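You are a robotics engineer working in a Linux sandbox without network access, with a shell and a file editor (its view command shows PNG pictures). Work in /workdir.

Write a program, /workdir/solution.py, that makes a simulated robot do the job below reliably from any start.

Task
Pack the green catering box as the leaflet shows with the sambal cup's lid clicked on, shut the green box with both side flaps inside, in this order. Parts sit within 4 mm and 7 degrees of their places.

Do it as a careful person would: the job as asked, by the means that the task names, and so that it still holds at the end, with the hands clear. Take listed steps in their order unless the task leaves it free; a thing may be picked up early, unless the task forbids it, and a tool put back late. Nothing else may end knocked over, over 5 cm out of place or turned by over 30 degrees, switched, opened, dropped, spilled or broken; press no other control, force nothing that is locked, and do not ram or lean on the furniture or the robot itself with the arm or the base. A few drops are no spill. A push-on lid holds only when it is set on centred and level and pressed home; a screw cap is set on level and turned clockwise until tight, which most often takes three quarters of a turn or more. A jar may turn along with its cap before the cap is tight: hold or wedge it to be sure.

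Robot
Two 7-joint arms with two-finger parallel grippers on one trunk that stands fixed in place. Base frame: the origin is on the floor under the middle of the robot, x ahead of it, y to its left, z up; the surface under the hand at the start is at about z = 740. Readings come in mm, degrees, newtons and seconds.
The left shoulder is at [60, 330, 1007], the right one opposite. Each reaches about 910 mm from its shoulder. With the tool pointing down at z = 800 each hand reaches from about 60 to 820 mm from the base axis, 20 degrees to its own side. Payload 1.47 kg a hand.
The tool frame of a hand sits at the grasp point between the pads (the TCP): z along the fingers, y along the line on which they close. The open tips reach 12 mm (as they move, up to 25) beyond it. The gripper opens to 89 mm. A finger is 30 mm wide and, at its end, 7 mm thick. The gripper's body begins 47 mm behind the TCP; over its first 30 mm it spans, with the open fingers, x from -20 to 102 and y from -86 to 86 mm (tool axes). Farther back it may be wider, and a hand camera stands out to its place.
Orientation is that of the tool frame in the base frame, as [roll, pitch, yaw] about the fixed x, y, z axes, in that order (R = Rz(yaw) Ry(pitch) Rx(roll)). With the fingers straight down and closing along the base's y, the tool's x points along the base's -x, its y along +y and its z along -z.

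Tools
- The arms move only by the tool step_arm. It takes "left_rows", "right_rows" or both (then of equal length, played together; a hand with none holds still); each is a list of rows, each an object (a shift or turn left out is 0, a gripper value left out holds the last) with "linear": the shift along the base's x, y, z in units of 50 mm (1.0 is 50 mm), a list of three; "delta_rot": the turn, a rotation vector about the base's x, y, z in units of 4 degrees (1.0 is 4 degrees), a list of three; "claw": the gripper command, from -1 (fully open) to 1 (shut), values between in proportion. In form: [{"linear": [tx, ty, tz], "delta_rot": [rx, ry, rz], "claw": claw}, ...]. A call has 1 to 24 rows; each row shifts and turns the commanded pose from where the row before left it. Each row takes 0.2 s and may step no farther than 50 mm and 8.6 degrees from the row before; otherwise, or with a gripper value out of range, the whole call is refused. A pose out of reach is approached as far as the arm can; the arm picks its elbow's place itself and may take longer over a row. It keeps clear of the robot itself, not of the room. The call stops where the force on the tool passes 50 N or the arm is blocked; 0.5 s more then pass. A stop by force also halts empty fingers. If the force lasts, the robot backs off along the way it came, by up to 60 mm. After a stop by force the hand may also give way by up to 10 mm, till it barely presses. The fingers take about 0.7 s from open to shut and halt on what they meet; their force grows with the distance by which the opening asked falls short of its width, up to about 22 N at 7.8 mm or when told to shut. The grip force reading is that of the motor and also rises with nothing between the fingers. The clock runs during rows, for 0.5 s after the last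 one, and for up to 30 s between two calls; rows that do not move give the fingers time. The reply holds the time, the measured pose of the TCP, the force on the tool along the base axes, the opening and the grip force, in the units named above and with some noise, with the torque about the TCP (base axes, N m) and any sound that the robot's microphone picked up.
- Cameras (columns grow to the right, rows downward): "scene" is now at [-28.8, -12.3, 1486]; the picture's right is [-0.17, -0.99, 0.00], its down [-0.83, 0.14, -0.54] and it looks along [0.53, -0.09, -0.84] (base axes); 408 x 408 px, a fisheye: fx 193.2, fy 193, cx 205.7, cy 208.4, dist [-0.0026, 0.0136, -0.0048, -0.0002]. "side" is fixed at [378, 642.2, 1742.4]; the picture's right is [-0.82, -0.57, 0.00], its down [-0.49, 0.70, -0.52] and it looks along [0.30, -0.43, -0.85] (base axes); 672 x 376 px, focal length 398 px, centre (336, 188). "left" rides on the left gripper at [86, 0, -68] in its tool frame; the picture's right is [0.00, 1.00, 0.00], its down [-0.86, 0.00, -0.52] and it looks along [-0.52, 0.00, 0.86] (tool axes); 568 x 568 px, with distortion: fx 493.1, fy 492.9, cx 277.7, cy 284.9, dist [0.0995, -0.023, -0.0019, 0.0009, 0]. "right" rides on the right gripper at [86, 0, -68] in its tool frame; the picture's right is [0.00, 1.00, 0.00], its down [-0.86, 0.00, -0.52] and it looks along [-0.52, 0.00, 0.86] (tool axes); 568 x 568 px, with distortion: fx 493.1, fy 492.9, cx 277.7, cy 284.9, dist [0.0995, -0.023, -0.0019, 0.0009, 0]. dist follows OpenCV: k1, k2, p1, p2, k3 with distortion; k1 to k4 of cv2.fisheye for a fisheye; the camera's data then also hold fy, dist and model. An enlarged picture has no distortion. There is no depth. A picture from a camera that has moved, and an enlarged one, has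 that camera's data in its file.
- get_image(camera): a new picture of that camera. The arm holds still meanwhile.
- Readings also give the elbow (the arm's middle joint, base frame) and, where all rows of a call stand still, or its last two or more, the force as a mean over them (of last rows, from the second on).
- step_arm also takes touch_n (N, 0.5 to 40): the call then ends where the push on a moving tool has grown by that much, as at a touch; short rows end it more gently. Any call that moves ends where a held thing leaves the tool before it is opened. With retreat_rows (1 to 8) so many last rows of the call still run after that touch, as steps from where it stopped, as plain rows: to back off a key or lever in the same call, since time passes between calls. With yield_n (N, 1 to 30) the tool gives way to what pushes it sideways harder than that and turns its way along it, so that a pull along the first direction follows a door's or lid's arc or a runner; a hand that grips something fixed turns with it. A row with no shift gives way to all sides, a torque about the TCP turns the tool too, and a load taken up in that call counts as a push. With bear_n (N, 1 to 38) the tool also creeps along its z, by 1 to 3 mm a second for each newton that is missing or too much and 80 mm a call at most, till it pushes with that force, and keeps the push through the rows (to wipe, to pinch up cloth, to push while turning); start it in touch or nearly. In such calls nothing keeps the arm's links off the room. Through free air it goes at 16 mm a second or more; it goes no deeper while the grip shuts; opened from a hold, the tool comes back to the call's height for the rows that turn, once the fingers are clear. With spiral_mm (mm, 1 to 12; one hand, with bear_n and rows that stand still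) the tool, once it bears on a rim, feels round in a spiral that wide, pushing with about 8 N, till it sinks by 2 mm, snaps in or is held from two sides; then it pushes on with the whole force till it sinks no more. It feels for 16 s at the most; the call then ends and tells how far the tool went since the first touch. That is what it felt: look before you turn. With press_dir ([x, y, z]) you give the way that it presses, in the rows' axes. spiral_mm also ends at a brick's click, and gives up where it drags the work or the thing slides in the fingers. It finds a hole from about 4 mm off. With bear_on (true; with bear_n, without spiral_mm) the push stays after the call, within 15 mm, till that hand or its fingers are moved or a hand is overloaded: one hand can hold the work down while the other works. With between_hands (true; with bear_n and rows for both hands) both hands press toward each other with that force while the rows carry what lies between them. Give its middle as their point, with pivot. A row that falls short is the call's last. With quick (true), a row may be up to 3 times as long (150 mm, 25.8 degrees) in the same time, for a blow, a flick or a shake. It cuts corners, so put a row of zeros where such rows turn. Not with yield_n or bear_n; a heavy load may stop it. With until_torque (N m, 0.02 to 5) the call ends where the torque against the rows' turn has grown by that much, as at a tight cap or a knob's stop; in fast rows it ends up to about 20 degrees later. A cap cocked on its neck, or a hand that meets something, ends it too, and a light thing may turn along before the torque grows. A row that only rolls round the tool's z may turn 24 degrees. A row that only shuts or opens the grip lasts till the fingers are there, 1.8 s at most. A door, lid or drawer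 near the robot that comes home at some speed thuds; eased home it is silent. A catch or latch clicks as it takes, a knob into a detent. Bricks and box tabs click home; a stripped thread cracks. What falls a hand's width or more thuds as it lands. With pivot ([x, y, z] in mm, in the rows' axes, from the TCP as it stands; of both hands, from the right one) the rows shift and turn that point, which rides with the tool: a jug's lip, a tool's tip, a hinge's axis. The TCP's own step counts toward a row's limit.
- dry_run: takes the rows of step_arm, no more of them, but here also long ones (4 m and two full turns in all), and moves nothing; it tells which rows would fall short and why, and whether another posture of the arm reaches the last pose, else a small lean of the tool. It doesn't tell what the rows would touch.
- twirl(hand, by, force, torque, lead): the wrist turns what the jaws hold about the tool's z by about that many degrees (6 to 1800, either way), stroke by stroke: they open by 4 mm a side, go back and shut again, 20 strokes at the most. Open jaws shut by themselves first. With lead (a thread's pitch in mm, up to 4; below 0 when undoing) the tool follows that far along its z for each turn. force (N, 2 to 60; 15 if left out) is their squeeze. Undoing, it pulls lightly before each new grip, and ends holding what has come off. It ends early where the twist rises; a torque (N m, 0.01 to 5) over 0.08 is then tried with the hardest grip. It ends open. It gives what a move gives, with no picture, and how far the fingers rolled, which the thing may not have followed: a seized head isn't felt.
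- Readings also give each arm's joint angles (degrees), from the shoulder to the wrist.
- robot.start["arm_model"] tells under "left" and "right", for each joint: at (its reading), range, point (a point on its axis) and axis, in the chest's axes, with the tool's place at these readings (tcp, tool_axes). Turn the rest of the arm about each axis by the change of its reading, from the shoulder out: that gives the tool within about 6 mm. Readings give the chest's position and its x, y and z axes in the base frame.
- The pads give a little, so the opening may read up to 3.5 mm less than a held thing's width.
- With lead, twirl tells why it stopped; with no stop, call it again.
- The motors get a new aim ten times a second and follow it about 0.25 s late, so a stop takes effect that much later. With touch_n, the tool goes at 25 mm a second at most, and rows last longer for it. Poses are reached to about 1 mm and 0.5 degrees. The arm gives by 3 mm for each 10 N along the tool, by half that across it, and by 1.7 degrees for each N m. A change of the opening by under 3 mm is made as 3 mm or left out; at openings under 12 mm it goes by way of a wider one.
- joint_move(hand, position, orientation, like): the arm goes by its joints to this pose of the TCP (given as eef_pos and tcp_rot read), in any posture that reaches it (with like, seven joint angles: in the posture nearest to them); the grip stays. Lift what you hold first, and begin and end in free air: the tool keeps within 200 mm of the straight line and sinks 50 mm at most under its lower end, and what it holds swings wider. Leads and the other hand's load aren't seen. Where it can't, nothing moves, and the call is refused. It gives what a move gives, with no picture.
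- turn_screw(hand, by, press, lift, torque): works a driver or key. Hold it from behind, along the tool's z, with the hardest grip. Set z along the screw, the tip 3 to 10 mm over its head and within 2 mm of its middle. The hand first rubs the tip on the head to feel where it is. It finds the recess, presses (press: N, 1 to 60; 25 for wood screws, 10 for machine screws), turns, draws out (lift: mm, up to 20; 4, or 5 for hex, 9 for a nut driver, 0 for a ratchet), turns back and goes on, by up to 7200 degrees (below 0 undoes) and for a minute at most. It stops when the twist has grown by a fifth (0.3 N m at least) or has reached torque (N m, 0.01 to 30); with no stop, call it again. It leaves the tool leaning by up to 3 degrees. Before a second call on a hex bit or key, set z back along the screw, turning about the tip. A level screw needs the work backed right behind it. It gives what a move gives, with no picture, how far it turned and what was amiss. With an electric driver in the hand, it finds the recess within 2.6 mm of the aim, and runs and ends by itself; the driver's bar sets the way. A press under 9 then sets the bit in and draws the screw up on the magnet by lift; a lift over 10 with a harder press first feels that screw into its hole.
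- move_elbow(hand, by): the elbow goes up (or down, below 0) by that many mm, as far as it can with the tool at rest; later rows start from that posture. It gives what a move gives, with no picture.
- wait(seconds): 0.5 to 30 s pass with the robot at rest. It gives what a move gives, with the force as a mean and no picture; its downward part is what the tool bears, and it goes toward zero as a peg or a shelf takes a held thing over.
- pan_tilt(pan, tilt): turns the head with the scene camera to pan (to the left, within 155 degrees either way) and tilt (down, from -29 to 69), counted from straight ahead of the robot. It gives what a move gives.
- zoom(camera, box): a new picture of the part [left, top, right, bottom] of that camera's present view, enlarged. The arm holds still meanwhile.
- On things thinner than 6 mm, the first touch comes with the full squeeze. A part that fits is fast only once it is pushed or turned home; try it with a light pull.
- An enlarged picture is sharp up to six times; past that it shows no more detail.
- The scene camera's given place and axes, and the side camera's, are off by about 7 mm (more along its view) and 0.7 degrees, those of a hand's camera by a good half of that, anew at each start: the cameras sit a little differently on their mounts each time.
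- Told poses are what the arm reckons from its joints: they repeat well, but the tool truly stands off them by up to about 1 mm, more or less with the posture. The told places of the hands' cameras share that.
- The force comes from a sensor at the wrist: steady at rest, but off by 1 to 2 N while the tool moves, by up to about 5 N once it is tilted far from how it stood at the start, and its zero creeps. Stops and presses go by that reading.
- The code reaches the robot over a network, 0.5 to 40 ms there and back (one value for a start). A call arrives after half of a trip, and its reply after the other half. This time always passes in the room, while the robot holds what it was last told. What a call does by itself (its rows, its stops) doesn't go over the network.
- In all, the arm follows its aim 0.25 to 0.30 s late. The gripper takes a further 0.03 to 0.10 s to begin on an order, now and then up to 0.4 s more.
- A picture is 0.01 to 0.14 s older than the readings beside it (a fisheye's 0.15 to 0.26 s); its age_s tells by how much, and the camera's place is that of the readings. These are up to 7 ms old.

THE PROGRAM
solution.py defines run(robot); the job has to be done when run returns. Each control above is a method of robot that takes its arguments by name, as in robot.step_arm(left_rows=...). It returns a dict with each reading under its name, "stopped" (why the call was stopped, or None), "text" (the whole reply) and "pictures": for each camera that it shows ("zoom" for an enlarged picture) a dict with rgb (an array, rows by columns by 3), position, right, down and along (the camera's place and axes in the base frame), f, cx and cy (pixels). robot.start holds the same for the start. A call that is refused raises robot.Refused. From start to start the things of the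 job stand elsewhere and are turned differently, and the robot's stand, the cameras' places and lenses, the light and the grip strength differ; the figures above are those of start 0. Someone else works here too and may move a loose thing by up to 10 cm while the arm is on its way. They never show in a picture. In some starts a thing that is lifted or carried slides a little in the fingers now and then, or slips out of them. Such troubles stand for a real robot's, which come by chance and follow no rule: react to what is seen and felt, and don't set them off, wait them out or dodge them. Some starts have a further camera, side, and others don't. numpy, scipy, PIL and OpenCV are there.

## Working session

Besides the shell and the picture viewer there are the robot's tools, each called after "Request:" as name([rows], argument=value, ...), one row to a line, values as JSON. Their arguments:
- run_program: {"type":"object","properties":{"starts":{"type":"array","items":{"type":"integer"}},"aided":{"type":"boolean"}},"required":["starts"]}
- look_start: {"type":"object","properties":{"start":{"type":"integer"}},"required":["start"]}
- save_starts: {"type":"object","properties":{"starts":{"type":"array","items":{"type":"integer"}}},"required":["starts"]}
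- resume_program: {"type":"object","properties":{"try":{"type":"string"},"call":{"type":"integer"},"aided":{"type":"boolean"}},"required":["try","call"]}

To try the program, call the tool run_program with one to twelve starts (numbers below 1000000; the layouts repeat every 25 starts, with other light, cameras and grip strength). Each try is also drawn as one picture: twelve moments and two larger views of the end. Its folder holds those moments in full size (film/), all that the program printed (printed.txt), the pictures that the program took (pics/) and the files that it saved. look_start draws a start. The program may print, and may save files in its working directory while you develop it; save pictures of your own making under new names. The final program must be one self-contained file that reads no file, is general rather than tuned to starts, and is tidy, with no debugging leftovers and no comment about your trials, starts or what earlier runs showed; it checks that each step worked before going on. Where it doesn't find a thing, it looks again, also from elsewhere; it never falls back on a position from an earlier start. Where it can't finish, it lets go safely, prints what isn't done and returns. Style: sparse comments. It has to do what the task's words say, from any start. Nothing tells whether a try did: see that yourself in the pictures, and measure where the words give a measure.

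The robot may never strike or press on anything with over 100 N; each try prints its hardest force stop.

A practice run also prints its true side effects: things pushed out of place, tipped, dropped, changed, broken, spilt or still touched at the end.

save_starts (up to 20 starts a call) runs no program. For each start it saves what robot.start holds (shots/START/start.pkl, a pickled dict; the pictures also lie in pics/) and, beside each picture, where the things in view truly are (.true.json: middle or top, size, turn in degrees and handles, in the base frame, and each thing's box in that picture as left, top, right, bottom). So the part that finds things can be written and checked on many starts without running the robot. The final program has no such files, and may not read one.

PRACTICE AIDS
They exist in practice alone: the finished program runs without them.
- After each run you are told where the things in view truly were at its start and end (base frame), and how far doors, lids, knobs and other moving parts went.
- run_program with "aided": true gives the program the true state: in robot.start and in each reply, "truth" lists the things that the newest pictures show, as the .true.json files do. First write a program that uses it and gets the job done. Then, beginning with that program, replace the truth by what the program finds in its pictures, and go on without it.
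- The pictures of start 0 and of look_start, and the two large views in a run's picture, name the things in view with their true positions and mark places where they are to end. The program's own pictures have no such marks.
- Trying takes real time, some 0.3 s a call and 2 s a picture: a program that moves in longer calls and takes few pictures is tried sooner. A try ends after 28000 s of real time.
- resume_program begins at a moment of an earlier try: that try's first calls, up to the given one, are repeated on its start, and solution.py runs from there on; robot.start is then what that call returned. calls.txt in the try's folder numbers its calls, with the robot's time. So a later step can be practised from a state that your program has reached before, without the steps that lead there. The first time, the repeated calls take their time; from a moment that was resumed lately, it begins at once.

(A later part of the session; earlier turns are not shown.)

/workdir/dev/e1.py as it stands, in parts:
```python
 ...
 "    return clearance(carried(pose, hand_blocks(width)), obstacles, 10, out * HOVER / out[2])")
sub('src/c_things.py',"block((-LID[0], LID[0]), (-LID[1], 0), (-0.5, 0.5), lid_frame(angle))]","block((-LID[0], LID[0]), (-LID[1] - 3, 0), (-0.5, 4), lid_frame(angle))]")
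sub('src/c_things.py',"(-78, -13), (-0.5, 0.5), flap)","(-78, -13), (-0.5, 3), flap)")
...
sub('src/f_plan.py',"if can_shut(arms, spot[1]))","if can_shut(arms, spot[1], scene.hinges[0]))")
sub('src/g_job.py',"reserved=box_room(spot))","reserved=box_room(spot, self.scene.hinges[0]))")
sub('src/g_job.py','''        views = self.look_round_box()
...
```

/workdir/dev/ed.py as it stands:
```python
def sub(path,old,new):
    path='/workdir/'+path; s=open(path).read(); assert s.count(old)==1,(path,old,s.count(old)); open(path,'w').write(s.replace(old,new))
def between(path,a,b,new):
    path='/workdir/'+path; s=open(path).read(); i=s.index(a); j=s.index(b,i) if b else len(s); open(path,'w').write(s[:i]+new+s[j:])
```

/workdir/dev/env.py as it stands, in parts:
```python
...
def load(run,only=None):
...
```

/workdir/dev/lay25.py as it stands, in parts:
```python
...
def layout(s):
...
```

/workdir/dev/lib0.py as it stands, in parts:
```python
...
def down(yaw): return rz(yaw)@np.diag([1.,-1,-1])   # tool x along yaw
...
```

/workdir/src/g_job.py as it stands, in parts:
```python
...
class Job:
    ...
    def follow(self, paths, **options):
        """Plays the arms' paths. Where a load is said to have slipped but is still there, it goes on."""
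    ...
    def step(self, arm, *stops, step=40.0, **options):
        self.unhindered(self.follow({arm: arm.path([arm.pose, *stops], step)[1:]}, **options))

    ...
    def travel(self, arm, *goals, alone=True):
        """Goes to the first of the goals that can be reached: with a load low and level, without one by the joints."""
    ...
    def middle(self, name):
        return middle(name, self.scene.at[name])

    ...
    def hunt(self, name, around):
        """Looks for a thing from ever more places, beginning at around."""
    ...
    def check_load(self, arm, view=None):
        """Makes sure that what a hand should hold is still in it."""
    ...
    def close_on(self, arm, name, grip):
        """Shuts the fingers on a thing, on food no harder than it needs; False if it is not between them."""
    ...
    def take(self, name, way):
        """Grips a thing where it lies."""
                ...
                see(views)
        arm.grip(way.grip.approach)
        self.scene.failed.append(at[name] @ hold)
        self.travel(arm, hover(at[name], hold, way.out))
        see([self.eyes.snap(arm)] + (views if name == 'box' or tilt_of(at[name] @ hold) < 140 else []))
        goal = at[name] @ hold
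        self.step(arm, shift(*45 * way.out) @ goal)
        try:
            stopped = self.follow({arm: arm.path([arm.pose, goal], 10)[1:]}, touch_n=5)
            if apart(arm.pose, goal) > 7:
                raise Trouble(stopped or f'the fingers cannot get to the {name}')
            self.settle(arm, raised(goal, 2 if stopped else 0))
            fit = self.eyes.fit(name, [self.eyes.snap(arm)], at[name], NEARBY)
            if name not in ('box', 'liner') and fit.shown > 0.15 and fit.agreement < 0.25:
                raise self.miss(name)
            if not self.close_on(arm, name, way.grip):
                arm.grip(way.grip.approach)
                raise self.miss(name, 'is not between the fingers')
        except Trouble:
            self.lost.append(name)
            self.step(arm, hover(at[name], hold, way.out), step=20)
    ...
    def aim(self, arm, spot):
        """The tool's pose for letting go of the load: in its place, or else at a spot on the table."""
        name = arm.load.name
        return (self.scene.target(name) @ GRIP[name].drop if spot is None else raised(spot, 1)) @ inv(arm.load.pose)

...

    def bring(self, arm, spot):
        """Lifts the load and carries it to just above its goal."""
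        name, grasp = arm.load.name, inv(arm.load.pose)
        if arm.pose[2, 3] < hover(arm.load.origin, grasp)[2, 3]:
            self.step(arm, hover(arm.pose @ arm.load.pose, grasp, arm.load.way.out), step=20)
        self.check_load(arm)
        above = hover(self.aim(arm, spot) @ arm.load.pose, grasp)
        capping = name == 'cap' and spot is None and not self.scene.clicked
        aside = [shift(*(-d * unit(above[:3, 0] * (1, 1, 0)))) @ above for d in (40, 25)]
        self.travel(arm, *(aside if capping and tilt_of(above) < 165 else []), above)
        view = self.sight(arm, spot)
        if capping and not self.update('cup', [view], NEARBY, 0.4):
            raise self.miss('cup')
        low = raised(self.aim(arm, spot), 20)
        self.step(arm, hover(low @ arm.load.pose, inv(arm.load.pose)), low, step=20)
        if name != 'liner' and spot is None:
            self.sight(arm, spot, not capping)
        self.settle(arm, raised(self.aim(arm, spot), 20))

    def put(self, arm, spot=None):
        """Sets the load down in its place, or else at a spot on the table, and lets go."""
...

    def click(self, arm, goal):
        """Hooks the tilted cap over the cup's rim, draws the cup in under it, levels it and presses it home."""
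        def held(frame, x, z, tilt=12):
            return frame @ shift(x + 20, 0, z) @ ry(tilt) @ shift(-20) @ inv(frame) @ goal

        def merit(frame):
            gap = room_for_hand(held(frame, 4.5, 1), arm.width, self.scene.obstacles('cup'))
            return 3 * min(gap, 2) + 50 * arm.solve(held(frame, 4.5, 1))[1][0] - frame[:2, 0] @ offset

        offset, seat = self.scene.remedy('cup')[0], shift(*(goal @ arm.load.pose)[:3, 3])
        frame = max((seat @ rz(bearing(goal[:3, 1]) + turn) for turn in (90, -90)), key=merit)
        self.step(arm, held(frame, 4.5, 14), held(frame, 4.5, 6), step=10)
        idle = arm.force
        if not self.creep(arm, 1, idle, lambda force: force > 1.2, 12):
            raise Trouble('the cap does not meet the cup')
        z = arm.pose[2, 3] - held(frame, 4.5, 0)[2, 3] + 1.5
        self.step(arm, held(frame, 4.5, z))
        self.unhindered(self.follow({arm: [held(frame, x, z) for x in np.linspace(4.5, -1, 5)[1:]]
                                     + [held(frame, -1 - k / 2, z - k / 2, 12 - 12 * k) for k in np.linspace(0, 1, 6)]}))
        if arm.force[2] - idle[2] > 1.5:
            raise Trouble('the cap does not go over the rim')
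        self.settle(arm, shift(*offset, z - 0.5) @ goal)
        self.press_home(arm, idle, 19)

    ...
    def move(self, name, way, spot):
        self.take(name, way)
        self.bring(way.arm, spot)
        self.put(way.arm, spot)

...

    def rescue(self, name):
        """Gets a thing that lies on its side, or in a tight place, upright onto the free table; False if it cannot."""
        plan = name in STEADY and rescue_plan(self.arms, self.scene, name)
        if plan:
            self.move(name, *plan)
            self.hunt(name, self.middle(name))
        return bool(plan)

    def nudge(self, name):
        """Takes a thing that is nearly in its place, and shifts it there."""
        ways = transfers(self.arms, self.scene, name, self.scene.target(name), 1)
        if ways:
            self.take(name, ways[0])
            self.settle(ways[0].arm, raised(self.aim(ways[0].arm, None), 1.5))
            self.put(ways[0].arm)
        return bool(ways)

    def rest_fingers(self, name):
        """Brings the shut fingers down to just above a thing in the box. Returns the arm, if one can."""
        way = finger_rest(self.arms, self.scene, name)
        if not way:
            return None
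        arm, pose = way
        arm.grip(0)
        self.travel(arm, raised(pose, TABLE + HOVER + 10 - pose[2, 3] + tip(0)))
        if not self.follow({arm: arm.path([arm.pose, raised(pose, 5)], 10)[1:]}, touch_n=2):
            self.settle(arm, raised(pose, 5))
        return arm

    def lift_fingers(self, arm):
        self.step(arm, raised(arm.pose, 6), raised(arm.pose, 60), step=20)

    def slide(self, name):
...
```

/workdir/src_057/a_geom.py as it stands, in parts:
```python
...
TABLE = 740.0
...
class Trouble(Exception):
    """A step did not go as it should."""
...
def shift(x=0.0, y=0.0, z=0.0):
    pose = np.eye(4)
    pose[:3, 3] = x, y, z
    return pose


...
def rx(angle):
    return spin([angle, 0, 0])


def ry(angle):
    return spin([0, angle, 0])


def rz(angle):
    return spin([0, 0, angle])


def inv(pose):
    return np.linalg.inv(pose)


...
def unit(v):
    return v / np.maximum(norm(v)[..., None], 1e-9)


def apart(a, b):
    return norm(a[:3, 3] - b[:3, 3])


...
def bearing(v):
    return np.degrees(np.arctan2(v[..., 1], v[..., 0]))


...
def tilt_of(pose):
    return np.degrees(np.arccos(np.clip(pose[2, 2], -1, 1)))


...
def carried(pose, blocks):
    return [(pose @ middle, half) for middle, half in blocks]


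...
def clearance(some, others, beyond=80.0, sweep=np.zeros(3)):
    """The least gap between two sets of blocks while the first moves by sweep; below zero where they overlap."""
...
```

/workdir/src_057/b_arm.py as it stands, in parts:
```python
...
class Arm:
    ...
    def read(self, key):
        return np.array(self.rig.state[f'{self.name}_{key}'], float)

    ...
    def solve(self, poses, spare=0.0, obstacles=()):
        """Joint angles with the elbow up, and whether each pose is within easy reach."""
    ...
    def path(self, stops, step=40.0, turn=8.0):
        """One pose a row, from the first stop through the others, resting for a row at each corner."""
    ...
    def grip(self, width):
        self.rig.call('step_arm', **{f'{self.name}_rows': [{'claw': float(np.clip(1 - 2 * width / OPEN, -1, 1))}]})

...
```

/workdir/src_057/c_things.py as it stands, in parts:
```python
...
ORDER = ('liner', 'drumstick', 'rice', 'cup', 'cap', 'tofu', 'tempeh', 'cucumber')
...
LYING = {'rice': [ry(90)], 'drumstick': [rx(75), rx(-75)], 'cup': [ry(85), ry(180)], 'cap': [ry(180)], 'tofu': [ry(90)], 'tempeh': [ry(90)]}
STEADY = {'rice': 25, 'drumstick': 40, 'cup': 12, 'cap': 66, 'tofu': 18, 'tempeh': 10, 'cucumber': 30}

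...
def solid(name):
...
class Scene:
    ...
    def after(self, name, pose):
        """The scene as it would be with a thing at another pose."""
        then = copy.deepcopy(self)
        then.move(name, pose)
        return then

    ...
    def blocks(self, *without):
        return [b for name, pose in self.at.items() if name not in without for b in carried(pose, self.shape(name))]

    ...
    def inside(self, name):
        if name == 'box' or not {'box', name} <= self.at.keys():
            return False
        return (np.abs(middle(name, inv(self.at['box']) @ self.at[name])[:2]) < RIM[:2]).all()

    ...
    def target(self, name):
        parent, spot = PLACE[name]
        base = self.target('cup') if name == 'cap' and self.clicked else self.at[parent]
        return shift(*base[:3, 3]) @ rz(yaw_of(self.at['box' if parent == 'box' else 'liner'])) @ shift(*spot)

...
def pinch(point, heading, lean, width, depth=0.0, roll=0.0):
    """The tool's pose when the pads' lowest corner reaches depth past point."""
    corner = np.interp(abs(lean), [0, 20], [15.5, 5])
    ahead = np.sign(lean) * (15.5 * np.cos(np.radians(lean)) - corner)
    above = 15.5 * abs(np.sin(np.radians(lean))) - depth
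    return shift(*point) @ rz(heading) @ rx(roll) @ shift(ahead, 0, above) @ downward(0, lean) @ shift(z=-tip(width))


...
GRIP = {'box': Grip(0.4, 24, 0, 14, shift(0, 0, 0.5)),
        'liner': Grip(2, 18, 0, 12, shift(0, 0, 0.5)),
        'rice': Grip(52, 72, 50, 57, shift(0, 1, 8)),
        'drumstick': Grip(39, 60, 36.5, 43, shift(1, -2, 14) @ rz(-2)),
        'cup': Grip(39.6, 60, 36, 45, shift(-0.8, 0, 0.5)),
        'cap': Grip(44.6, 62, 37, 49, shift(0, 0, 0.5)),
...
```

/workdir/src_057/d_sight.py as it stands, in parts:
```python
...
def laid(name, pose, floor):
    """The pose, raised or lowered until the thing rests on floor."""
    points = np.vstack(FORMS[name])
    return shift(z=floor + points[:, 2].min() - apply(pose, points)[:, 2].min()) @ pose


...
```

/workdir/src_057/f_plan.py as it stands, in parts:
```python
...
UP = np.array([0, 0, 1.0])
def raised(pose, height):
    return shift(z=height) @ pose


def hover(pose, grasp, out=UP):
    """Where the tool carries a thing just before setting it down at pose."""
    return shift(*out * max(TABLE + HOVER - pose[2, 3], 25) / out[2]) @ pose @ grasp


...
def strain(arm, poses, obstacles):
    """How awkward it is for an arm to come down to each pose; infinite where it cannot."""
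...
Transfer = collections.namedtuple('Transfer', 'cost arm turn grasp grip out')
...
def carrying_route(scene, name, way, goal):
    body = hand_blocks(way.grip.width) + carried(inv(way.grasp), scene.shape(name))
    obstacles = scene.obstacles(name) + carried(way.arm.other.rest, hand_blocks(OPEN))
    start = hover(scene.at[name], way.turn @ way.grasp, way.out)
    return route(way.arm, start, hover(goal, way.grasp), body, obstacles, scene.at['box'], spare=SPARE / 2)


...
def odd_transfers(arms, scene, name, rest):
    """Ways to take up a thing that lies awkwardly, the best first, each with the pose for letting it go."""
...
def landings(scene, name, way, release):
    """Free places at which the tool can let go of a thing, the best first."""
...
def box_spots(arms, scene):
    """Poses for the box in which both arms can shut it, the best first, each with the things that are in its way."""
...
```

```bash
cd /workdir; sed -n 1,245p src/f_plan.py; grep -n "def hand_blocks" -A22 src/a_geom.py
```

```text
# ---------------------------------------------------------------- planning

SPARE = 4.0
UP = np.array([0, 0, 1.0])


def raised(pose, height):
    return shift(z=height) @ pose


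def hover(pose, grasp, out=UP):
    """Where the tool carries a thing just before setting it down at pose."""
    return shift(*out * max(TABLE + HOVER - pose[2, 3], 25) / out[2]) @ pose @ grasp


def route(arm, start, goal, body, obstacles, box=None, margin=10.0, spare=0.0):
    """Stops on a low, free way for the blocks that ride on the tool: straight, or round an end of the box."""
    def gap(pose):
        return clearance(carried(pose, body), obstacles, margin)

    def free(pose):
        return gap(pose) >= min(margin, first + 0.1 * apart(pose, start), last + 0.1 * apart(pose, goal))

    def passable(a, b):
        poses = arm.path([a, b], 20, 8)[:0:-1]
        return (all(free(poses[k]) for k in np.argsort(np.arange(len(poses)) % 5, kind='stable'))
                and arm.solve(poses, spare, obstacles)[1].all())

    first, last, detours, known = gap(start) - 2, max(gap(goal), 0) - 2, [], {}
    if box is not None:
        sideways = [*apply(inv(box), [start[:3, 3], goal[:3, 3]])[:, 1], -30, 190]
        detours = [apply(box, [(x, y, 0) for y in ys])[:, :2] for x in (-320, -250, -190, 190, 250, 320)
                   for count in (1, 2) for ys in itertools.permutations(sideways, count)]
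    ways = [(0, None, np.zeros((0, 2)), ())]
    low, high = sorted((start[2, 3], goal[2, 3]))
    for height in {high, *(TABLE + h for h in (135, 180, 240, 300) if TABLE + h > low)}:
        climb = 8 * (high - low + abs(height - high))
        ways.append((climb + apart(start, goal), height, np.zeros((0, 2)), ()))
        for points, shares in itertools.product(detours, ((0.4, 0.8), (0, 1), (0, 0), (1, 1))):
            length = norm(np.diff([start[:2, 3], *points, goal[:2, 3]], axis=0)).sum()
            ways.append((climb + length + 40 * len(points), height, points, shares[:len(points)]))
    for _, height, points, shares in sorted(ways, key=lambda way: way[0]):
        stops = [goal]
        if height:
            up, over = (raised(pose, height - pose[2, 3]) for pose in (start, goal))
            between = arm.glide(up, over, (0, *shares, 1))
            between[1:-1, :2, 3] = points
            stops = [q for p, q in zip([start, *between], [*between, goal]) if np.abs(p - q).max() > 0.01] or stops
        legs = {np.round(leg, 2).tobytes(): leg for leg in zip([start] + stops, stops)}
        for key in reversed(legs) if all(known.get(key, True) for key in legs) else ():
            known[key] = known.get(key) or passable(*legs[key])
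            if not known[key]:
                break
        if all(map(known.get, legs)):
            return stops
    return None


def can_swing(arm, goal, obstacles, margin=25.0):
    """Whether the empty hand stays in free air if the joints turn straight to their angles at goal."""
    poses, points, _ = arm.forward(np.linspace(arm.read('joint angles'), arm.solve(goal)[0][0], 25))
    room, way = arm.leeway(poses, points, obstacles), poses[:, :3, 3]
    direct = norm(way - np.linspace(way[0], way[-1], len(way))).max() < 170 and way[:, 2].min() > way[[0, -1], 2].min() - 35
    return direct and room.min() >= min(room[0], 0) - 1 and all(
        clearance(carried(pose, hand_blocks(arm.width)), obstacles, margin) >= margin for pose in poses[::-1])


def room_for_hand(pose, width, obstacles, out=UP):
    """The least gap that the hand leaves on its way down to pose."""
    return clearance(carried(pose, hand_blocks(width)), obstacles, 10, out * HOVER / out[2])


def shunned(scene, poses):
    """A cost for the tool's poses that have been tried in vain."""
    return sum(40 * ((norm((poses - pose)[..., :3, 3]) < 12) & (norm((poses - pose)[..., :3, 1:3]).sum(-1) < 0.3))
               for pose in scene.failed)


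def strain(arm, poses, obstacles):
    """How awkward it is for an arm to come down to each pose; infinite where it cannot."""
    flat = poses.reshape(-1, 4, 4)
    joints, free = arm.solve(np.vstack([flat, raised(flat, HOVER)]), SPARE, obstacles)
    cost = np.maximum(np.abs(joints[:, 6]) - 60, 0) / 6 + np.maximum(55 - joints[:, 3], 0)
    cost += np.maximum(30 - joints[:, 5], 0) + np.maximum(-arm.side * np.tile(flat[:, 1, 3], 2), 0) / 10
    return np.where(free, cost, np.inf).reshape(2, *poses.shape[:-2]).max(0)


Transfer = collections.namedtuple('Transfer', 'cost arm turn grasp grip out')


def transfers(arms, scene, name, goal, leeway=0.0, enough=4):
    """Ways to take a thing to goal in one go, the best first.

    The tool takes it at scene.at[name] @ turn @ grasp and leaves it at goal @ drop @ grasp."""
    grip, (poses, dislike) = GRIP[name], grasps(name)
    picks, places = scene.at[name] @ alike(name)[:, None] @ poses, goal @ grip.drop @ poses
    here = there = scene.obstacles(name)
    opening = grip.release + 3 if scene.inside(name) else grip.approach
    if name == 'box':
        here, there = here + carried(scene.at[name], lid_blocks(scene)), there + carried(goal, lid_blocks(scene))
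    if name not in FOODS:
        here = here + scene.dishes
    options = []
    for arm in arms:
        other = carried(arm.other.rest, hand_blocks(OPEN))
        cost = dislike + strain(arm, places, there)
        for k in np.nonzero(np.isfinite(cost))[0]:
            gap = room_for_hand(places[k], grip.release, there + other)
            cost[k] += np.inf if gap < -2 - leeway else 5 * max(3 - gap, 0)
        useful = np.nonzero(np.isfinite(cost))[0]
        if len(useful):
            total = cost[useful] + strain(arm, picks[:, useful], here) + shunned(scene, picks[:, useful])
            options += [(total[t, k], arm, t, useful[k], other) for t, k in zip(*np.nonzero(np.isfinite(total)))]
    found = []
    for cost, arm, t, k, other in sorted(options, key=lambda option: option[0]):
        if sum(way.cost <= cost for way in found) >= enough:
            break
        gap = room_for_hand(picks[t, k], opening, here + other)
        if gap > -leeway:
            found.append(Transfer(cost + 4 * max(8 - gap, 0), arm, alike(name)[t], poses[k], grip._replace(approach=opening), UP))
    return sorted(found, key=lambda way: way.cost)


def can_pick(arms, scene, name):
    """Whether a thing can be gripped in one of the usual ways."""
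    picks, obstacles = (scene.at[name] @ alike(name)[:, None] @ grasps(name)[0]).reshape(-1, 4, 4), scene.obstacles(name)
    opening = GRIP[name].release + 3 if scene.inside(name) else GRIP[name].approach
    reached = np.isfinite([strain(arm, picks, obstacles) for arm in arms]).any(0)
    return any(room_for_hand(pick, opening, obstacles + scene.dishes * (name not in FOODS)) > 0 for pick in picks[reached])


def carrying_route(scene, name, way, goal):
    body = hand_blocks(way.grip.width) + carried(inv(way.grasp), scene.shape(name))
    obstacles = scene.obstacles(name) + carried(way.arm.other.rest, hand_blocks(OPEN))
    start = hover(scene.at[name], way.turn @ way.grasp, way.out)
    return route(way.arm, start, hover(goal, way.grasp), body, obstacles, scene.at['box'], spare=SPARE / 2)


def best_transfer(arms, scene, name, goal, leeway=0.0):
    """The best transfer for which there is a free way, if any; one that keeps low is preferred."""
    found = []
    for way in transfers(arms, scene, name, goal, leeway)[:6]:
        if found and way.cost > min(found)[0]:
            break
        stops = carrying_route(scene, name, way, goal)
        if stops:
            found.append((way.cost + max(stop[2, 3] for stop in stops) - hover(goal, way.grasp)[2, 3], len(found), way))
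    return min(found)[2] if found else None


def odd_grasps(name, pose):
    """Ways to grip a thing across any of its sides, however it lies: (dislike, the tool's pose, grip)."""
    points, usual = np.vstack(FORMS[name]), grasps(name)[0][0, :3, 1]
    centre = apply(pose, (-20, 0, 14.3)) if name == 'drumstick' else middle(name, pose)
    height = centre[2] - apply(pose, points)[:, 2].min()
    sides = [(rz if name in ROUND else rx)(angle)[:3, 1] for angle in range(0, 180, 15)]
    if name not in (*ROUND, 'drumstick'):
        sides = np.eye(3)
    for side, sign in itertools.product(sides, (1, -1)):
        across, wider = sign * pose[:3, :3] @ side, np.ptp(points @ side) - np.ptp(points @ usual)
        grip = Grip(*np.minimum(np.array(GRIP[name][:4]) + wider, OPEN), np.eye(4))
        roll = np.degrees(np.arcsin(np.clip(across[2], -1, 1)))
        if grip.width < 78 and abs(roll) < 40:
            for lean, depth in itertools.product((-38, -30, -20, 0, 20, 32, 44, 53, 62), {min(height - 2, d) for d in (2, 7, 14)}):
                tool = pinch(centre, bearing(across) - 90, lean, grip.width, depth, roll)
                yield abs(lean) / 3 + abs(roll) + 2 * (min(height - 2, 10) - min(depth, 10)), tool, grip


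@functools.cache
def attitudes():
    ways = np.array(list(itertools.product(range(-58, 65, 2), range(-35, 36, 5))))
    return np.array([rx(roll) @ downward(0, lean) for lean, roll in ways]), np.abs(ways) @ (0.3, 1)


def footing(name, grasp, grip, rest):
    """The cost of letting a thing go so that it comes to lie as rest says, and its pose then, above the origin."""
    (turns, dislike), unit_block = attitudes(), corners((-1, 1), (-1, 1), (-1, 1))
    hand = np.vstack([apply(pose, unit_block * half) for width in (grip.width, grip.release) for pose, half in hand_blocks(width)])
    ups, thing = turns[:, 2, :3], apply(inv(grasp), np.vstack(FORMS[name]))
    tilt = np.degrees(np.arccos(np.clip(ups @ (grasp if name in ROUND else rest @ grasp)[2, :3], -1, 1)))
    tilt = np.abs(tilt - tilt_of(rest) * (name in ROUND)) / (STEADY[name] if tilt_of(rest) < 1 else 8)
    fall = np.maximum((thing @ ups.T).min(0) - (hand @ ups.T).min(0) + 3, 0)
    cost = np.where((tilt < 1) & (fall < (30 if name == 'cap' else 9)), 60 * tilt ** 2 + 1.5 * fall + dislike, np.inf)
    pose = turns[cost.argmin()] @ inv(grasp)
    return cost.min(), laid(name, shift(*-middle(name, pose)) @ pose, TABLE + fall[cost.argmin()])


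def odd_transfers(arms, scene, name, rest):
    """Ways to take up a thing that lies awkwardly, the best first, each with the pose for letting it go."""
    pose, found = scene.at[name], []
    ways = [(dislike, tool, grip, *footing(name, inv(pose) @ tool, grip, rest)) for dislike, tool, grip in odd_grasps(name, pose)]
    ways = [(dislike + cost, tool, grip, release) for dislike, tool, grip, cost, release in ways if np.isfinite(cost)]
    for arm in arms if ways else ():
        tools = np.array([way[1] for way in ways])
        obstacles = scene.obstacles(name) + carried(arm.other.rest, hand_blocks(OPEN))
        for (cost, tool, grip, release), more in zip(ways, strain(arm, tools, obstacles) + shunned(scene, tools)):
            for out, opening in itertools.product((UP, -tool[:3, 2]), (grip.approach, grip.release + 4)) if np.isfinite(more) else ():
                gap, above = room_for_hand(tool, opening, obstacles, out), hover(pose, inv(pose) @ tool, out)
                if gap > 0.5 and room_for_hand(above, opening, obstacles) > min(gap + 2, 5) and arm.solve(above, SPARE, obstacles)[1][0]:
                    more += 3 * (8 - min(gap, 8)) + grip.approach - opening + 30 * (room_for_hand(tool, opening, scene.dishes, out) < 0)
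                    found.append((Transfer(cost + more, arm, np.eye(4), inv(pose) @ tool, grip._replace(approach=opening), out), release))
                    break
    return sorted(found, key=lambda pair: pair[0].cost)


def landings(scene, name, way, release):
    """Free places at which the tool can let go of a thing, the best first."""
    obstacles = scene.obstacles(name) + scene.dishes + carried(way.arm.other.rest, hand_blocks(OPEN))
    places = [spot[:2, 3] for spot in side_spots(scene, name) if abs(yaw_of(spot)) < 1]
    poses = np.array([shift(*place) @ rz(yaw) @ release for place in places for yaw in range(0, 360, 30)])
    costs = strain(way.arm, poses @ way.grasp, obstacles) + np.arange(len(poses)) // 12 * 2
    for k in np.argsort(costs)[:60]:
        if np.isfinite(costs[k]) and room_for_hand(poses[k] @ way.grasp, way.grip.approach, obstacles) > 1:
            yield poses[k]


def rescue_plan(arms, scene, name, detour=True):
    """A transfer and a spot by which a thing gets upright onto the free table, or else lies better for that."""
    sides = [rest for lying in LYING.get(name, []) if tilt_of(lying) < 100 for rest in (lying, inv(lying))]
    for rest in [np.eye(4)] + sides * detour:
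        for way, release in odd_transfers(arms, scene, name, rest)[:6]:
            for spot in itertools.islice(landings(scene, name, way, release), 6):
                if carrying_route(scene, name, way, spot) and (
                        tilt_of(rest) < 1 or rescue_plan(arms, scene.after(name, laid(name, spot, TABLE)), name, False)):
                    return way, spot
    return None


def finger_rest(arms, scene, name):
    """The best arm, and its pose, for laying the shut fingers on top of a thing in the box."""
    base = shift(*scene.at[name][:2, 3], scene.target(name)[2, 3]) @ rz(yaw_of(scene.at['liner']))
    top = (-17, 0, 30) if name == 'drumstick' else (0, 0, SIZE[name][2] - 0.5)
    ways = [(heading, roll) for heading in (0, 180) for roll in (0, 10 if heading == 0 else -10)]
    poses = np.array([base @ pinch(top, heading, 0, 0, roll=roll) for heading, roll in ways])
    others = scene.obstacles(name)
    cost = [2 * abs(roll) + 10 * max(3 - room_for_hand(pose, 0, others), 0) for pose, (_, roll) in zip(poses, ways)]
    costs = np.array([cost + strain(arm, poses, others) for arm in arms])
    best, k = np.unravel_index(costs.argmin(), costs.shape)
    return (arms[best], poses[k]) if costs.min() < 100 else None


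def lid_blocks(scene):
    return [scene.shape('box')[k] for k in (1, 4, 5, 8, 9)]
180:def hand_blocks(width):
181-    return finger_blocks(width) + BODY
```

```bash
cd /workdir; awk '/take cucumber/{f=1} f' runs/057_start69/log.txt | grep -v "^.*fit \(rice\|drum\|tofu\|temp\|cap\|cup\)" | cut -c1-230 | head -50; grep "put step" runs/057_start69/trace.txt | tail -22 | cut -c1-200
```

```text
[629 876] take cucumber
[632 882]   fit cucumber [107] 0.89 moved 1.5 err [-1.5  0.5  0.5] -0.5 
[635 887]   fit cucumber [108] 0.93 moved 1.7 err [-1.6  2.2  0.5] 0.2 
[638 891]   fit cucumber [109] 0.84 moved 0.4 err [-1.9  2.   0.5] 0.0 
[639 893]   grip 22.5 23.6 3.2
[640 894]   took right 180/26 cost 77 width 23.6 force 3.2
[640 894] bring right
[642 895]   held 110 err [ 4.3 -2.  -0.2] 1.2 tilt 0 23.6 3.0 J3 -1.0
[642 895]   fit cucumber [110] 0.90 moved 3.7 err [ 1.4 -2.1  1.4] 0.8 
[650 909]   held 111 err [ 2.2 -1.7 -0.1] 1.0 tilt 0 23.6 2.7 J3 2.8
[650 909]   fit cucumber [111] 0.87 moved 4.6 err [-1.4 -1.6  2.5] 0.8 
[650 909]   fit cucumber [111] 0.79 moved 3.8 err [-1.2 -1.4  1.6] 1.0 
[650 909]   fit box [111] 0.76 moved 0.6 err [-0.8 -1.3 -0.5] 0.2 [106.2   0.4   0.4]
[652 911]   held 112 err [-1.2 -1.4  1.4] 1.5 tilt 0 23.6 2.4 J3 5.6
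[652 911]   fit cucumber [112] 0.82 moved 1.5 err [-1.3 -1.6  2.8] 1.2 
[652 911]   fit cucumber [112] 0.71 moved 0.1 err [-1.2 -1.3  1.4] 1.5 
[652 911]   fit box [112] 0.71 moved 0.2 err [-0.6 -1.4 -0.5] 0.1 [106.2   0.4   0.4]
[654 914] put right
[655 915] STOP step_arm stopped in row 2 (right hand): the force on the tool changed by as much as was asked; the commanded pose now lies on the row's line, as far along as the tool got l[-5,-17,-1,102,12,96,86] r[44,17,6,129,49,2
[655 915] TROUBLE in put stopped in row 2 (right hand): the force on the tool changed by as much as was asked; the commanded pose now lies on the row's line, as far along as the tool got
[655 915] TROUBLE in pack stopped in row 2 (right hand): the force on the tool changed by as much as was asked; the commanded pose now lies on the row's line, as far along as the tool got
[655 915] recover
[656 916] unload left
[656 916] unload right
[656 916] bring right
[657 916]   held 113 err [-1.2 -1.6  1.4] 1.0 tilt 0 23.6 3.1 J3 3.4
[657 916]   fit cucumber [113] 0.84 moved 1.3 err [-1.4 -1.9  2.5] 0.8 
[665 931]   held 114 err [ 1.3 -2.   2. ] 1.6 tilt 0 23.6 2.8 J3 -0.6
[665 931]   fit cucumber [114] 0.93 moved 0.6 err [ 1.5 -2.6  2.1] 1.2 
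[665 931]   fit cucumber [114] 0.88 moved 0.5 err [ 1.4 -2.5  1.9] 1.6 
[669 937] put right
[671 939]   held 115 err [ 0.5 -2.2  1.8] 1.5 tilt 0 23.6 3.0 J3 -1.9
[671 939]   BEFORE cucu[109.6 385.8  -1. ]86 tilt 0 box [432.0, 35.0, 769.0] -90.0 line[-1.  -2.  -0.5]0 lid -12.6 hand r 180/26
[674 941]   held 116 err [ 1.5 -2.   0.6] 1.5 tilt 0 44.5 0.0 J3 -1.7
[674 941]   AFTER cucu[109.6 385.8  -1. ]86 tilt 0 box [432.0, 35.0, 769.0] -90.0 line[-1.  -2.  -0.5]0 lid -12.6 hand r 180/26
[675 943] inspect
[686 957]   fit box [117, 118] 0.90 moved 0.8 err [-0.9 -0.6 -0.5] 0.3 [110.1  -0.4   0.4]
[686 957]   fit box [117] 0.98 moved 0.5 err [-0.6 -0.3 -0.5] 0.2 [108.2  -0.1   0.4]
[686 957]   fit box [118] 0.98 moved 0.6 err [-1.2 -1.1 -0.5] 0.2 [106.2   0.4   0.4]
[686 957]   fit liner [117, 118] 0.61 moved 0.1 err [-0.4 -0.7 -0. ] 0.3 
[686 957] pack cucumber
[686 957] take cucumber
[689 963]   fit cucumber [119] 0.90 moved 3.1 err [ 1.4 -0.5  0.5] -0.8 
[692 968]   fit cucumber [120] 0.94 moved 1.4 err [ 1.6 -1.9  0.5] 0.1 
[698 976]   fit cucumber [121] 0.88 moved 0.3 err [ 1.8 -1.7  0.5] -0.0 
[699 977]   grip 22.5 23.9 3.2
[700 978]   took right 180/26 cost 77 width 23.9 force 2.3
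[700 978] bring right
[702 980]   held 122 err [ 3.8 -2.   0. ] 1.1 tilt 0 23.9 2.9 J3 -0.4
[702 980]   fit cucumber [122] 0.94 moved 3.4 err [ 1.2 -2.5  2.1] 0.6 
670 unload/put step_ 5 1.8s r [773.9 -19.1 785.4] [27, 62, -2, 61, -18, 35, 42] w23.6 g3.0 F[1.9 0.7 2. ]
672 unload/put step_ 1 1.0s r [773.3 -19.  783.8] [27, 62, -2, 61, -18, 36, 41] w44.5 g0.1 F[1.3 0.6 0. ]
675 unload/put step_ 7 2.0s r [767.9 -19.  854.7] [27, 54, -1, 63, -17, 42, 40] w44.5 g0.0 F[ 1.3  0.7 -0.2]
715 pack/put step_ 5 1.1s r [389.1  87.1 813.7] [45, 17, 5, 128, 48, 21, -84] w23.9 g3.0 F[ 0.9 -0.3  1.2]
730 unload/put step_ 4 1.7s r [770.6 -16.3 785.3] [27, 62, -2, 60, -18, 37, 43] w23.9 g3.1 F[ 1.4  0.9 -0.6]
732 unload/put step_ 1 1.0s r [770.6 -16.3 785.3] [27, 62, -2, 60, -18, 37, 43] w43.7 g0.0 F[ 1.4  1.  -0.1]
735 unload/put step_ 7 2.0s r [765.4 -16.  856.1] [27, 54, -1, 62, -18, 42, 42] w43.7 g0.1 F[ 1.2  1.1 -0.1]
774 pack/put step_ 5 1.1s r [388.5  86.3 813.9] [44, 17, 7, 129, 46, 20, -82] w23.9 g2.4 F[ 0.5 -0.2  1.4]
786 unload/put step_ 4 1.8s r [766.7 -13.5 784.5] [28, 61, -2, 61, -20, 37, 46] w23.9 g2.6 F[1.9 1.5 1.5]
788 unload/put step_ 1 1.0s r [766.6 -13.7 783.6] [28, 62, -2, 61, -20, 37, 46] w43.7 g0.2 F[1.6 1.1 0. ]
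791 unload/put step_ 7 2.0s r [761.3 -13.5 854.6] [28, 54, -1, 63, -19, 43, 44] w43.7 g0.0 F[1.2 1.  0. ]
839 pack/put step_ 5 1.1s r [388.8  86.1 813.8] [44, 17, 6, 129, 49, 20, -84] w23.6 g2.1 F[ 0.4 -0.4  1.4]
852 unload/put step_ 5 1.8s r [762.7 -11.3 785.3] [28, 61, -2, 62, -21, 37, 50] w23.6 g2.1 F[0.9 0.5 1.6]
854 unload/put step_ 1 1.0s r [762.7 -11.4 784.1] [28, 61, -2, 62, -22, 37, 50] w44.5 g0.1 F[ 1.   1.2 -0.1]
857 unload/put step_ 7 2.0s r [757.3 -10.6 855.9] [29, 53, -1, 64, -20, 43, 48] w44.5 g0.0 F[1.1 1.1 0.1]
891 pack/put step_ 4 1.1s l [389.4  89.2 814.1] [27, 0, 5, 148, 42, 26, -94] w23.9 g5.1 F[ 0.4 -0.5 -0.3]
901 unload/put step_ 4 1.7s l [768.3 -12.2 785.3] [28, 68, -1, 48, -8, 45, 24] w23.9 g5.3 F[ 0.4 -0.8 -0.5]
903 unload/put step_ 1 1.0s l [768.4 -12.1 785.8] [28, 68, -1, 47, -8, 46, 24] w43.7 g0.2 F[ 0.3 -0.6 -0.1]
906 unload/put step_ 7 2.0s l [764.4 -11.7 856.8] [28, 61, -1, 48, -8, 52, 23] w43.7 g0.0 F[ 0.2 -0.4  0. ]
939 pack/put step_ 4 1.7s l [390.3  88.8 799.8] [26, 3, 7, 148, 44, 24, -96] w23.9 g3.4 F[ 1.6 -0.2  0.6]
941 pack/put step_ 1 1.0s l [390.7  88.9 798.9] [26, 4, 7, 147, 44, 24, -96] w27.7 g0.1 F[ 1.1 -1.   0.7]
944 pack/put step_ 7 2.0s l [391.1  93.7 870.3] [30, -8, 0, 147, 31, 36, -85] w27.7 g0.1 F[ 0.3 -0.4  0.1]
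```

```bash
cd /workdir; cat dev/p9.py; sed -n 280,300p src/f_plan.py; ls runs/057_start71/*.pkl | head -30; grep -n "hunt\|recover\|rescue\|take " runs/057_start71/log.txt | sed -n 5,20p; cat dev.sh mk.sh
```

```text
exec(open('/workdir/dev/env.py').read()); exec(open('/workdir/dev/lay25.py').read())
def desc(G): return f"{round(bearing(G[:3,1])+90)%360}/{np.degrees(np.arcsin(G[2,0])):.0f}/{np.degrees(np.arcsin(G[2,1])):.0f}"
seed=int(sys.argv[1]); rng=np.random.default_rng(seed); N=int(sys.argv[2]); names=sys.argv[3:] or list(LYING)+['cucumber']
for i in range(N):
    s=int(rng.integers(25)); rig,sc=layout(s); name=names[i%len(names)]
    pose=next(p for p,w in box_spots(rig.arms,sc) if not w or w==['liner']); sc.move('box',pose)
    for n in ORDER[:ORDER.index(name)]: sc.move(n,sc.target(n))
    rests=LYING.get(name,[np.eye(4)]); rest=rests[rng.integers(len(rests))]
    a,b=sc.at[name][:2,3],sc.at['box'][:2,3]
    for _ in range(1000):
        xy=a+(b-a)*rng.random()+rng.normal(size=2)*40
        P=laid(name,shift(*xy)@rz(rng.random()*360)@rest,TABLE)
        if 0<clearance(carried(P,solid(name)),sc.blocks(name)+sc.dishes) and clearance(carried(P,solid(name)),sc.blocks(name))<float(os.environ.get('GAP',99)) and not sc.after(name,P).inside(name): break
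    sc.move(name,P); t=time.time(); gap=clearance(carried(P,solid(name)),sc.blocks(name))
    r=rescue_plan(rig.arms,sc,name)
    print(s,name[:4],apply(inv(sc.at['box']),P[:3,3])[:2].round(),f'{yaw_of(P):.0f} gap {gap:.0f} {time.time()-t:.0f}s',f'{tilt_of(P):.0f}',r and f"c{r[0].cost:.0f} {desc(P@r[0].grasp)} > {tilt_of(r[1]):.0f} w{r[0].grip.width:.0f}",flush=True)


def side_spots(scene, name, reserved=()):
    """Free places on the table to set a thing down and take it anew, the nearest first."""
    others, spots = scene.blocks(name) + scene.dishes + list(reserved), []
    for x, y, yaw in itertools.product(range(360, 730, 60), range(-420, 421, 60), range(0, 360, 45)):
        pose = shift(x, y, TABLE) @ rz(yaw)
        gap = clearance(carried(pose, solid(name)[:1]), others, 60)
        if gap > 25:
            spots.append((norm(pose[:2, 3] - scene.at[name][:2, 3]) - 4 * gap + abs(wrap(yaw - yaw_of(scene.at[name]))), pose))
    return [pose for _, pose in sorted(spots, key=lambda spot: spot[0])]


def hard_things(arms, scene, box):
    """How many things could not go straight into the box, if it stood at that pose."""
    future, count = scene.after('box', box), 0
    for name in ORDER:
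        goal = future.target(name)
        count += not transfers(arms, future, name, goal, enough=1)
        future.at[name] = goal
    return count
runs/057_start71/rescue_1015.pkl
runs/057_start71/rescue_1052.pkl
runs/057_start71/rescue_1097.pkl
runs/057_start71/rescue_1139.pkl
runs/057_start71/rescue_1180.pkl
runs/057_start71/rescue_1227.pkl
runs/057_start71/rescue_1267.pkl
runs/057_start71/rescue_293.pkl
runs/057_start71/rescue_329.pkl
runs/057_start71/rescue_374.pkl
runs/057_start71/rescue_411.pkl
runs/057_start71/rescue_446.pkl
runs/057_start71/rescue_497.pkl
runs/057_start71/rescue_530.pkl
runs/057_start71/rescue_559.pkl
runs/057_start71/rescue_595.pkl
runs/057_start71/rescue_629.pkl
runs/057_start71/rescue_664.pkl
runs/057_start71/rescue_701.pkl
runs/057_start71/rescue_740.pkl
runs/057_start71/rescue_784.pkl
runs/057_start71/rescue_829.pkl
runs/057_start71/rescue_886.pkl
runs/057_start71/rescue_929.pkl
runs/057_start71/rescue_970.pkl
runs/057_start71/shots.pkl
runs/057_start71/state_113.pkl
runs/057_start71/state_165.pkl
runs/057_start71/state_221.pkl
runs/057_start71/state_254.pkl
136:[165 247] take rice
177:[221 324] take cup
204:[254 371] take cap
215:[275 401] recover
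218:[276 402] hunt cap
232:[293 431] rescue cap
234:[293 431] take cap
248:[316 466] hunt cap
253:[329 487] rescue cap
255:[329 487] take cap
269:[356 522] hunt cap
274:[374 553] rescue cap
276:[374 553] take cap
290:[398 585] hunt cap
295:[411 606] rescue cap
297:[411 606] take cap
#!/bin/bash
cd /workdir; cat src/*.py dev/wrap.py "$@" > solution.py; python3 -m py_compile solution.py
#!/bin/bash
cd /workdir; cat "$@" > solution.py; python3 -m py_compile solution.py
```

```bash
cd /workdir; cp -r src src_060; grep -n "LYING" src/*.py | cut -c1-170; cat > /tmp/e.py <<'EOF'
exec(open('dev/ed.py').read())
sub('src/c_things.py',"'cap': 66,","'cap': 30,")
sub('src/f_plan.py',"(fall < (30 if name == 'cap' else 9))","(fall < 9)")
sub('src/f_plan.py','''def finger_rest(''','''def handover(arms, scene, name):
    """How an upturned cap goes from hand to hand: the first transfer, its pose in mid-air, the second transfer, and a spot."""
    obstacles = scene.obstacles(name)
    for first, _ in odd_transfers(arms, scene, name, ry(180))[:6]:
        meetings = np.array([shift(x, 0, TABLE + 320) @ rz(yaw) @ rx(90 * first.arm.side) @ rz(roll)
                             for x in (400, 480) for yaw in (-25, 0, 25) for roll in range(0, 360, 15)])
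        seconds = [Transfer(0, first.arm.other, np.eye(4), pinch((0, 0, 1.5), bearing(first.grasp[:3, 1]) + turn, 0, GRIP[name].width),
                            GRIP[name], UP) for turn in (0, 180)]
        costs = np.array([sum(strain(way.arm, meetings @ way.grasp, obstacles) + 100 * (meetings @ way.grasp)[:, 2, 1] ** 4
                              for way in (first, second)) for second in seconds])
        for k, m in zip(*np.unravel_index(np.argsort(costs, axis=None)[:min(np.isfinite(costs).sum(), 4)], costs.shape)):
            spots = landings(scene, name, seconds[k], shift(z=TABLE)) if carrying_route(scene, name, first, meetings[m]) else ()
            for spot in itertools.islice(spots, 6):
                if carrying_route(scene.after(name, meetings[m]), name, seconds[k], spot):
                    return first, meetings[m], seconds[k], spot
    return None


def finger_rest(''')
between('src/g_job.py','    def rescue(self, name):','    def nudge(','''    def rescue(self, name):
        """Gets a thing that has tipped over, or lies in a tight place, upright onto the free table; False if it cannot."""
        upturned = name == 'cap' and tilt_of(self.scene.at[name]) > 120
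        plan = name in STEADY and (handover if upturned else rescue_plan)(self.arms, self.scene, name)
        if plan:
            (self.turn_over if upturned else self.move)(name, *plan)
            self.hunt(name, self.middle(name))
        return bool(plan)

    def turn_over(self, name, first, meeting, second, spot):
        """One hand holds the thing out, and the other takes it from the far side and sets it down."""
        giver, taker = first.arm, second.arm
        self.take(name, first)
        self.lift(giver)
        self.travel(giver, meeting @ first.grasp)
        self.check_load(giver)
        goal = giver.pose @ giver.load.pose @ second.grasp
        taker.grip(second.grip.approach)
        self.travel(taker, goal @ shift(z=-70), alone=False)
        try:
            self.step(taker, goal, step=10, touch_n=5)
            if not self.close_on(taker, name, second.grip):
                raise Trouble(f'the {name} did not go from hand to hand')
            giver.load, taker.load = None, giver.load._replace(pose=inv(second.grasp), origin=spot, way=second)
        finally:
            empty = taker if giver.load else giver
            empty.grip(second.grip.approach)
            self.step(empty, empty.pose @ shift(z=-70), step=20)
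        self.bring(taker, spot)
        self.put(taker, spot)

''')
sub('src/g_job.py','''    def bring(self, arm, spot):
        """Lifts the load and carries it to just above its goal."""
        name, grasp = arm.load.name, inv(arm.load.pose)
        if arm.pose[2, 3] < hover(arm.load.origin, grasp)[2, 3]:
            self.step(arm, hover(arm.pose @ arm.load.pose, grasp, arm.load.way.out), step=20)
        self.check_load(arm)
        above = hover(self.aim(arm, spot) @ arm.load.pose, grasp)
''','''    def lift(self, arm):
        grasp = inv(arm.load.pose)
        if arm.pose[2, 3] < hover(arm.load.origin, grasp)[2, 3]:
            self.step(arm, hover(arm.pose @ arm.load.pose, grasp, arm.load.way.out), step=20)
        self.check_load(arm)

    def bring(self, arm, spot):
        """Lifts the load and carries it to just above its goal."""
        self.lift(arm)
        name, above = arm.load.name, hover(self.aim(arm, spot) @ arm.load.pose, inv(arm.load.pose))
''')
sub('src/g_job.py','''        else:
            stopped = self.follow({arm: arm.path([arm.pose, goal], 10)[1:]}, touch_n=5)
            if apart(arm.pose, goal) > (8 if spot is None else 20):
                raise Trouble(stopped or f'the {name} cannot be brought down there')
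''','''        else:
            self.lower(arm, goal, 8 if spot is None else 20)
''')
sub('src/g_job.py','''    def click(self, arm, goal):''','''    def lower(self, arm, goal, short):
        """Brings the load down to at most so far short of goal; where a finger lands on the box's rim, a little farther in."""
        across = unit(goal[:3, 1] * (1, 1, 0))
        for _ in range(3):
            stopped = self.follow({arm: arm.path([arm.pose, goal], 10)[1:]}, touch_n=5)
            if apart(arm.pose, goal) < short:
                return
            if short > 10:
                break
            goal = shift(*1.5 * across * np.sign(across @ (self.scene.at['box'] - goal)[:3, 3])) @ goal
            self.step(arm, raised(arm.pose, 6), raised(goal, arm.pose[2, 3] + 6 - goal[2, 3]))
        raise Trouble(stopped or f'the {arm.load.name} cannot be brought down there')

    def click(self, arm, goal):''')
sub('src/g_job.py',"np.linspace(4.5, -1, 5)[1:]]","np.linspace(4.5, -0.3, 5)[1:]]")
sub('src/g_job.py',"held(frame, -1 - k / 2,","held(frame, -0.3 - k / 2,")
EOF
python3 /tmp/e.py
cat > dev/p11.py <<'EOF'
exec(open('/workdir/dev/env.py').read()); exec(open('/workdir/dev/lay25.py').read())
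def desc(G): return f"{round(bearing(G[:3,1])+90)%360}/{np.degrees(np.arcsin(G[2,0])):.0f}/{np.degrees(np.arcsin(G[2,1])):.0f}"
seed=int(sys.argv[1]); rng=np.random.default_rng(seed); N=int(sys.argv[2]); name='cap'
for i in range(N):
    s=int(rng.integers(25)); rig,sc=layout(s)
    pose=next(p for p,w in box_spots(rig.arms,sc) if not w or w==['liner']); sc.move('box',pose)
    for n in ORDER[:ORDER.index(name)]: sc.move(n,sc.target(n))
    a,b=sc.at[name][:2,3],sc.at['box'][:2,3]
    for _ in range(1000):
        xy=a+(b-a)*rng.random()+rng.normal(size=2)*40
        P=laid(name,shift(*xy)@rz(rng.random()*360)@ry(180),TABLE)
        if 0<clearance(carried(P,solid(name)),sc.blocks(name)+sc.dishes) and not sc.after(name,P).inside(name): break
    sc.move(name,P); t=time.time(); gap=clearance(carried(P,solid(name)),sc.blocks(name))
    r=handover(rig.arms,sc,name)
    print(s,P[:2,3].round(),f'gap {gap:.0f} {time.time()-t:.0f}s',r and f"{r[0].arm.name} {desc(P@r[0].grasp)} at {r[1][:3,3]} z {r[1][:3,2].round(1)} {[w.arm.solve(r[1]@w.grasp)[0][0].round().astype(int).tolist() for w in (r[0],r[2])]} spot {r[3][:2,3]}",flush=True)
EOF
export OMP_NUM_THREADS=1 OPENBLAS_NUM_THREADS=1; ./dev.sh; timeout 300 python3 dev/p11.py 1 8 & timeout 300 python3 dev/p11.py 2 8; wait
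```

```text
src/c_things.py:28:LYING = {'rice': [ry(90)], 'drumstick': [rx(75), rx(-75)], 'cup': [ry(85), ry(180)], 'cap': [ry(180)], 'tofu': [ry(90)], 'tempeh': [ry(90)]}
src/e_eyes.py:188:        rests, near = [np.eye(4)] + LYING.get(name, []) * (name != 'cap'), norm(GRID - point[:2]) < 45
src/f_plan.py:221:    sides = [rest for lying in LYING.get(name, []) if tilt_of(lying) < 100 for rest in (lying, inv(lying))]
src/g_job.py:172:            fit = self.eyes.search(name, views, [np.eye(4)] + LYING.get(name, []) * (name == 'cup'), allowed=allowed)[0]
20 [ 514. -274.] gap 80 2s right 351/0/0 at [ 480.    0. 1060.] z [0.4 0.9 0. ] [[22, -12, 0, 146, 127, 58, -10], [7, 24, 0, 104, 79, 104, -84]] spot [ 420. -240.]
6 [589. -61.] gap 35 8s right 336/-30/0 at [ 400.    0. 1060.] z [0.4 0.9 0. ] [[20, -22, 0, 144, 83, 60, -67], [8, 10, 0, 122, 79, 102, 1]] spot [660.   0.]
16 [ 468. -205.] gap 47 3s right 53/-0/0 at [ 480.    0. 1060.] z [0.4 0.9 0. ] [[22, -12, 0, 146, 127, 58, -10], [7, 24, 0, 104, 79, 104, -84]] spot [ 420. -240.]
11 [636.  -2.] gap 50 26s right 303/-38/0 at [ 400.    0. 1060.] z [0.4 0.9 0. ] [[19, -18, 0, 138, 73, 65, -61], [9, 10, 0, 122, 79, 102, 1]] spot [600. 180.]
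16 [ 583. -201.] gap 43 12s None
12 [ 593. -335.] gap 80 6s right 344/0/0 at [ 480.    0. 1060.] z [0.4 0.9 0. ] [[22, -12, 0, 146, 127, 58, -10], [7, 24, 0, 104, 79, 104, -84]] spot [ 480. -180.]
11 [714. -22.] gap 80 33s right 280/-20/0 at [ 400.    0. 1060.] z [0.4 0.9 0. ] [[23, -25, 0, 151, 98, 54, -77], [9, 10, 0, 122, 79, 102, 1]] spot [600. 180.]
19 [ 480. -156.] gap 35 3s right 71/0/0 at [ 480.    0. 1060.] z [0.4 0.9 0. ] [[22, -12, 0, 146, 127, 58, -10], [7, 24, 0, 104, 79, 104, -84]] spot [ 480. -180.]
12 [360. -83.] gap 17 2s right 15/0/0 at [ 480.    0. 1060.] z [0.4 0.9 0. ] [[22, -12, 0, 146, 127, 58, -10], [7, 24, 0, 104, 79, 104, -84]] spot [ 360. -180.]
12 [ 568. -257.] gap 80 2s right 357/-0/0 at [ 480.    0. 1060.] z [0.4 0.9 0. ] [[22, -12, 0, 146, 127, 58, -10], [7, 24, 0, 104, 79, 104, -84]] spot [ 480. -180.]
13 [657.  14.] gap 80 48s None
17 [531. -66.] gap 5 8s right 342/-38/0 at [ 400.    0. 1060.] z [0.4 0.9 0. ] [[19, -18, 0, 138, 73, 65, -61], [9, 10, 0, 122, 79, 102, 1]] spot [660.   0.]
9 [ 457. -233.] gap 66 2s right 7/0/0 at [ 480.    0. 1060.] z [0.4 0.9 0. ] [[22, -12, 0, 146, 127, 58, -10], [7, 24, 0, 104, 79, 104, -84]] spot [ 420. -240.]
10 [535. -28.] gap 14 57s right 329/-38/0 at [ 400.    0. 1060.] z [0. 1. 0.] [[14, 2, 0, 116, 61, 90, -69], [11, -11, 0, 146, 98, 82, -1]] spot [660.   0.]
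15 [ 417. -193.] gap 37 3s right 51/0/0 at [ 480.    0. 1060.] z [0.4 0.9 0. ] [[22, -12, 0, 146, 127, 58, -10], [7, 24, 0, 104, 79, 104, -84]] spot [ 420. -240.]
4 [498. -67.] gap 11 133s None
```

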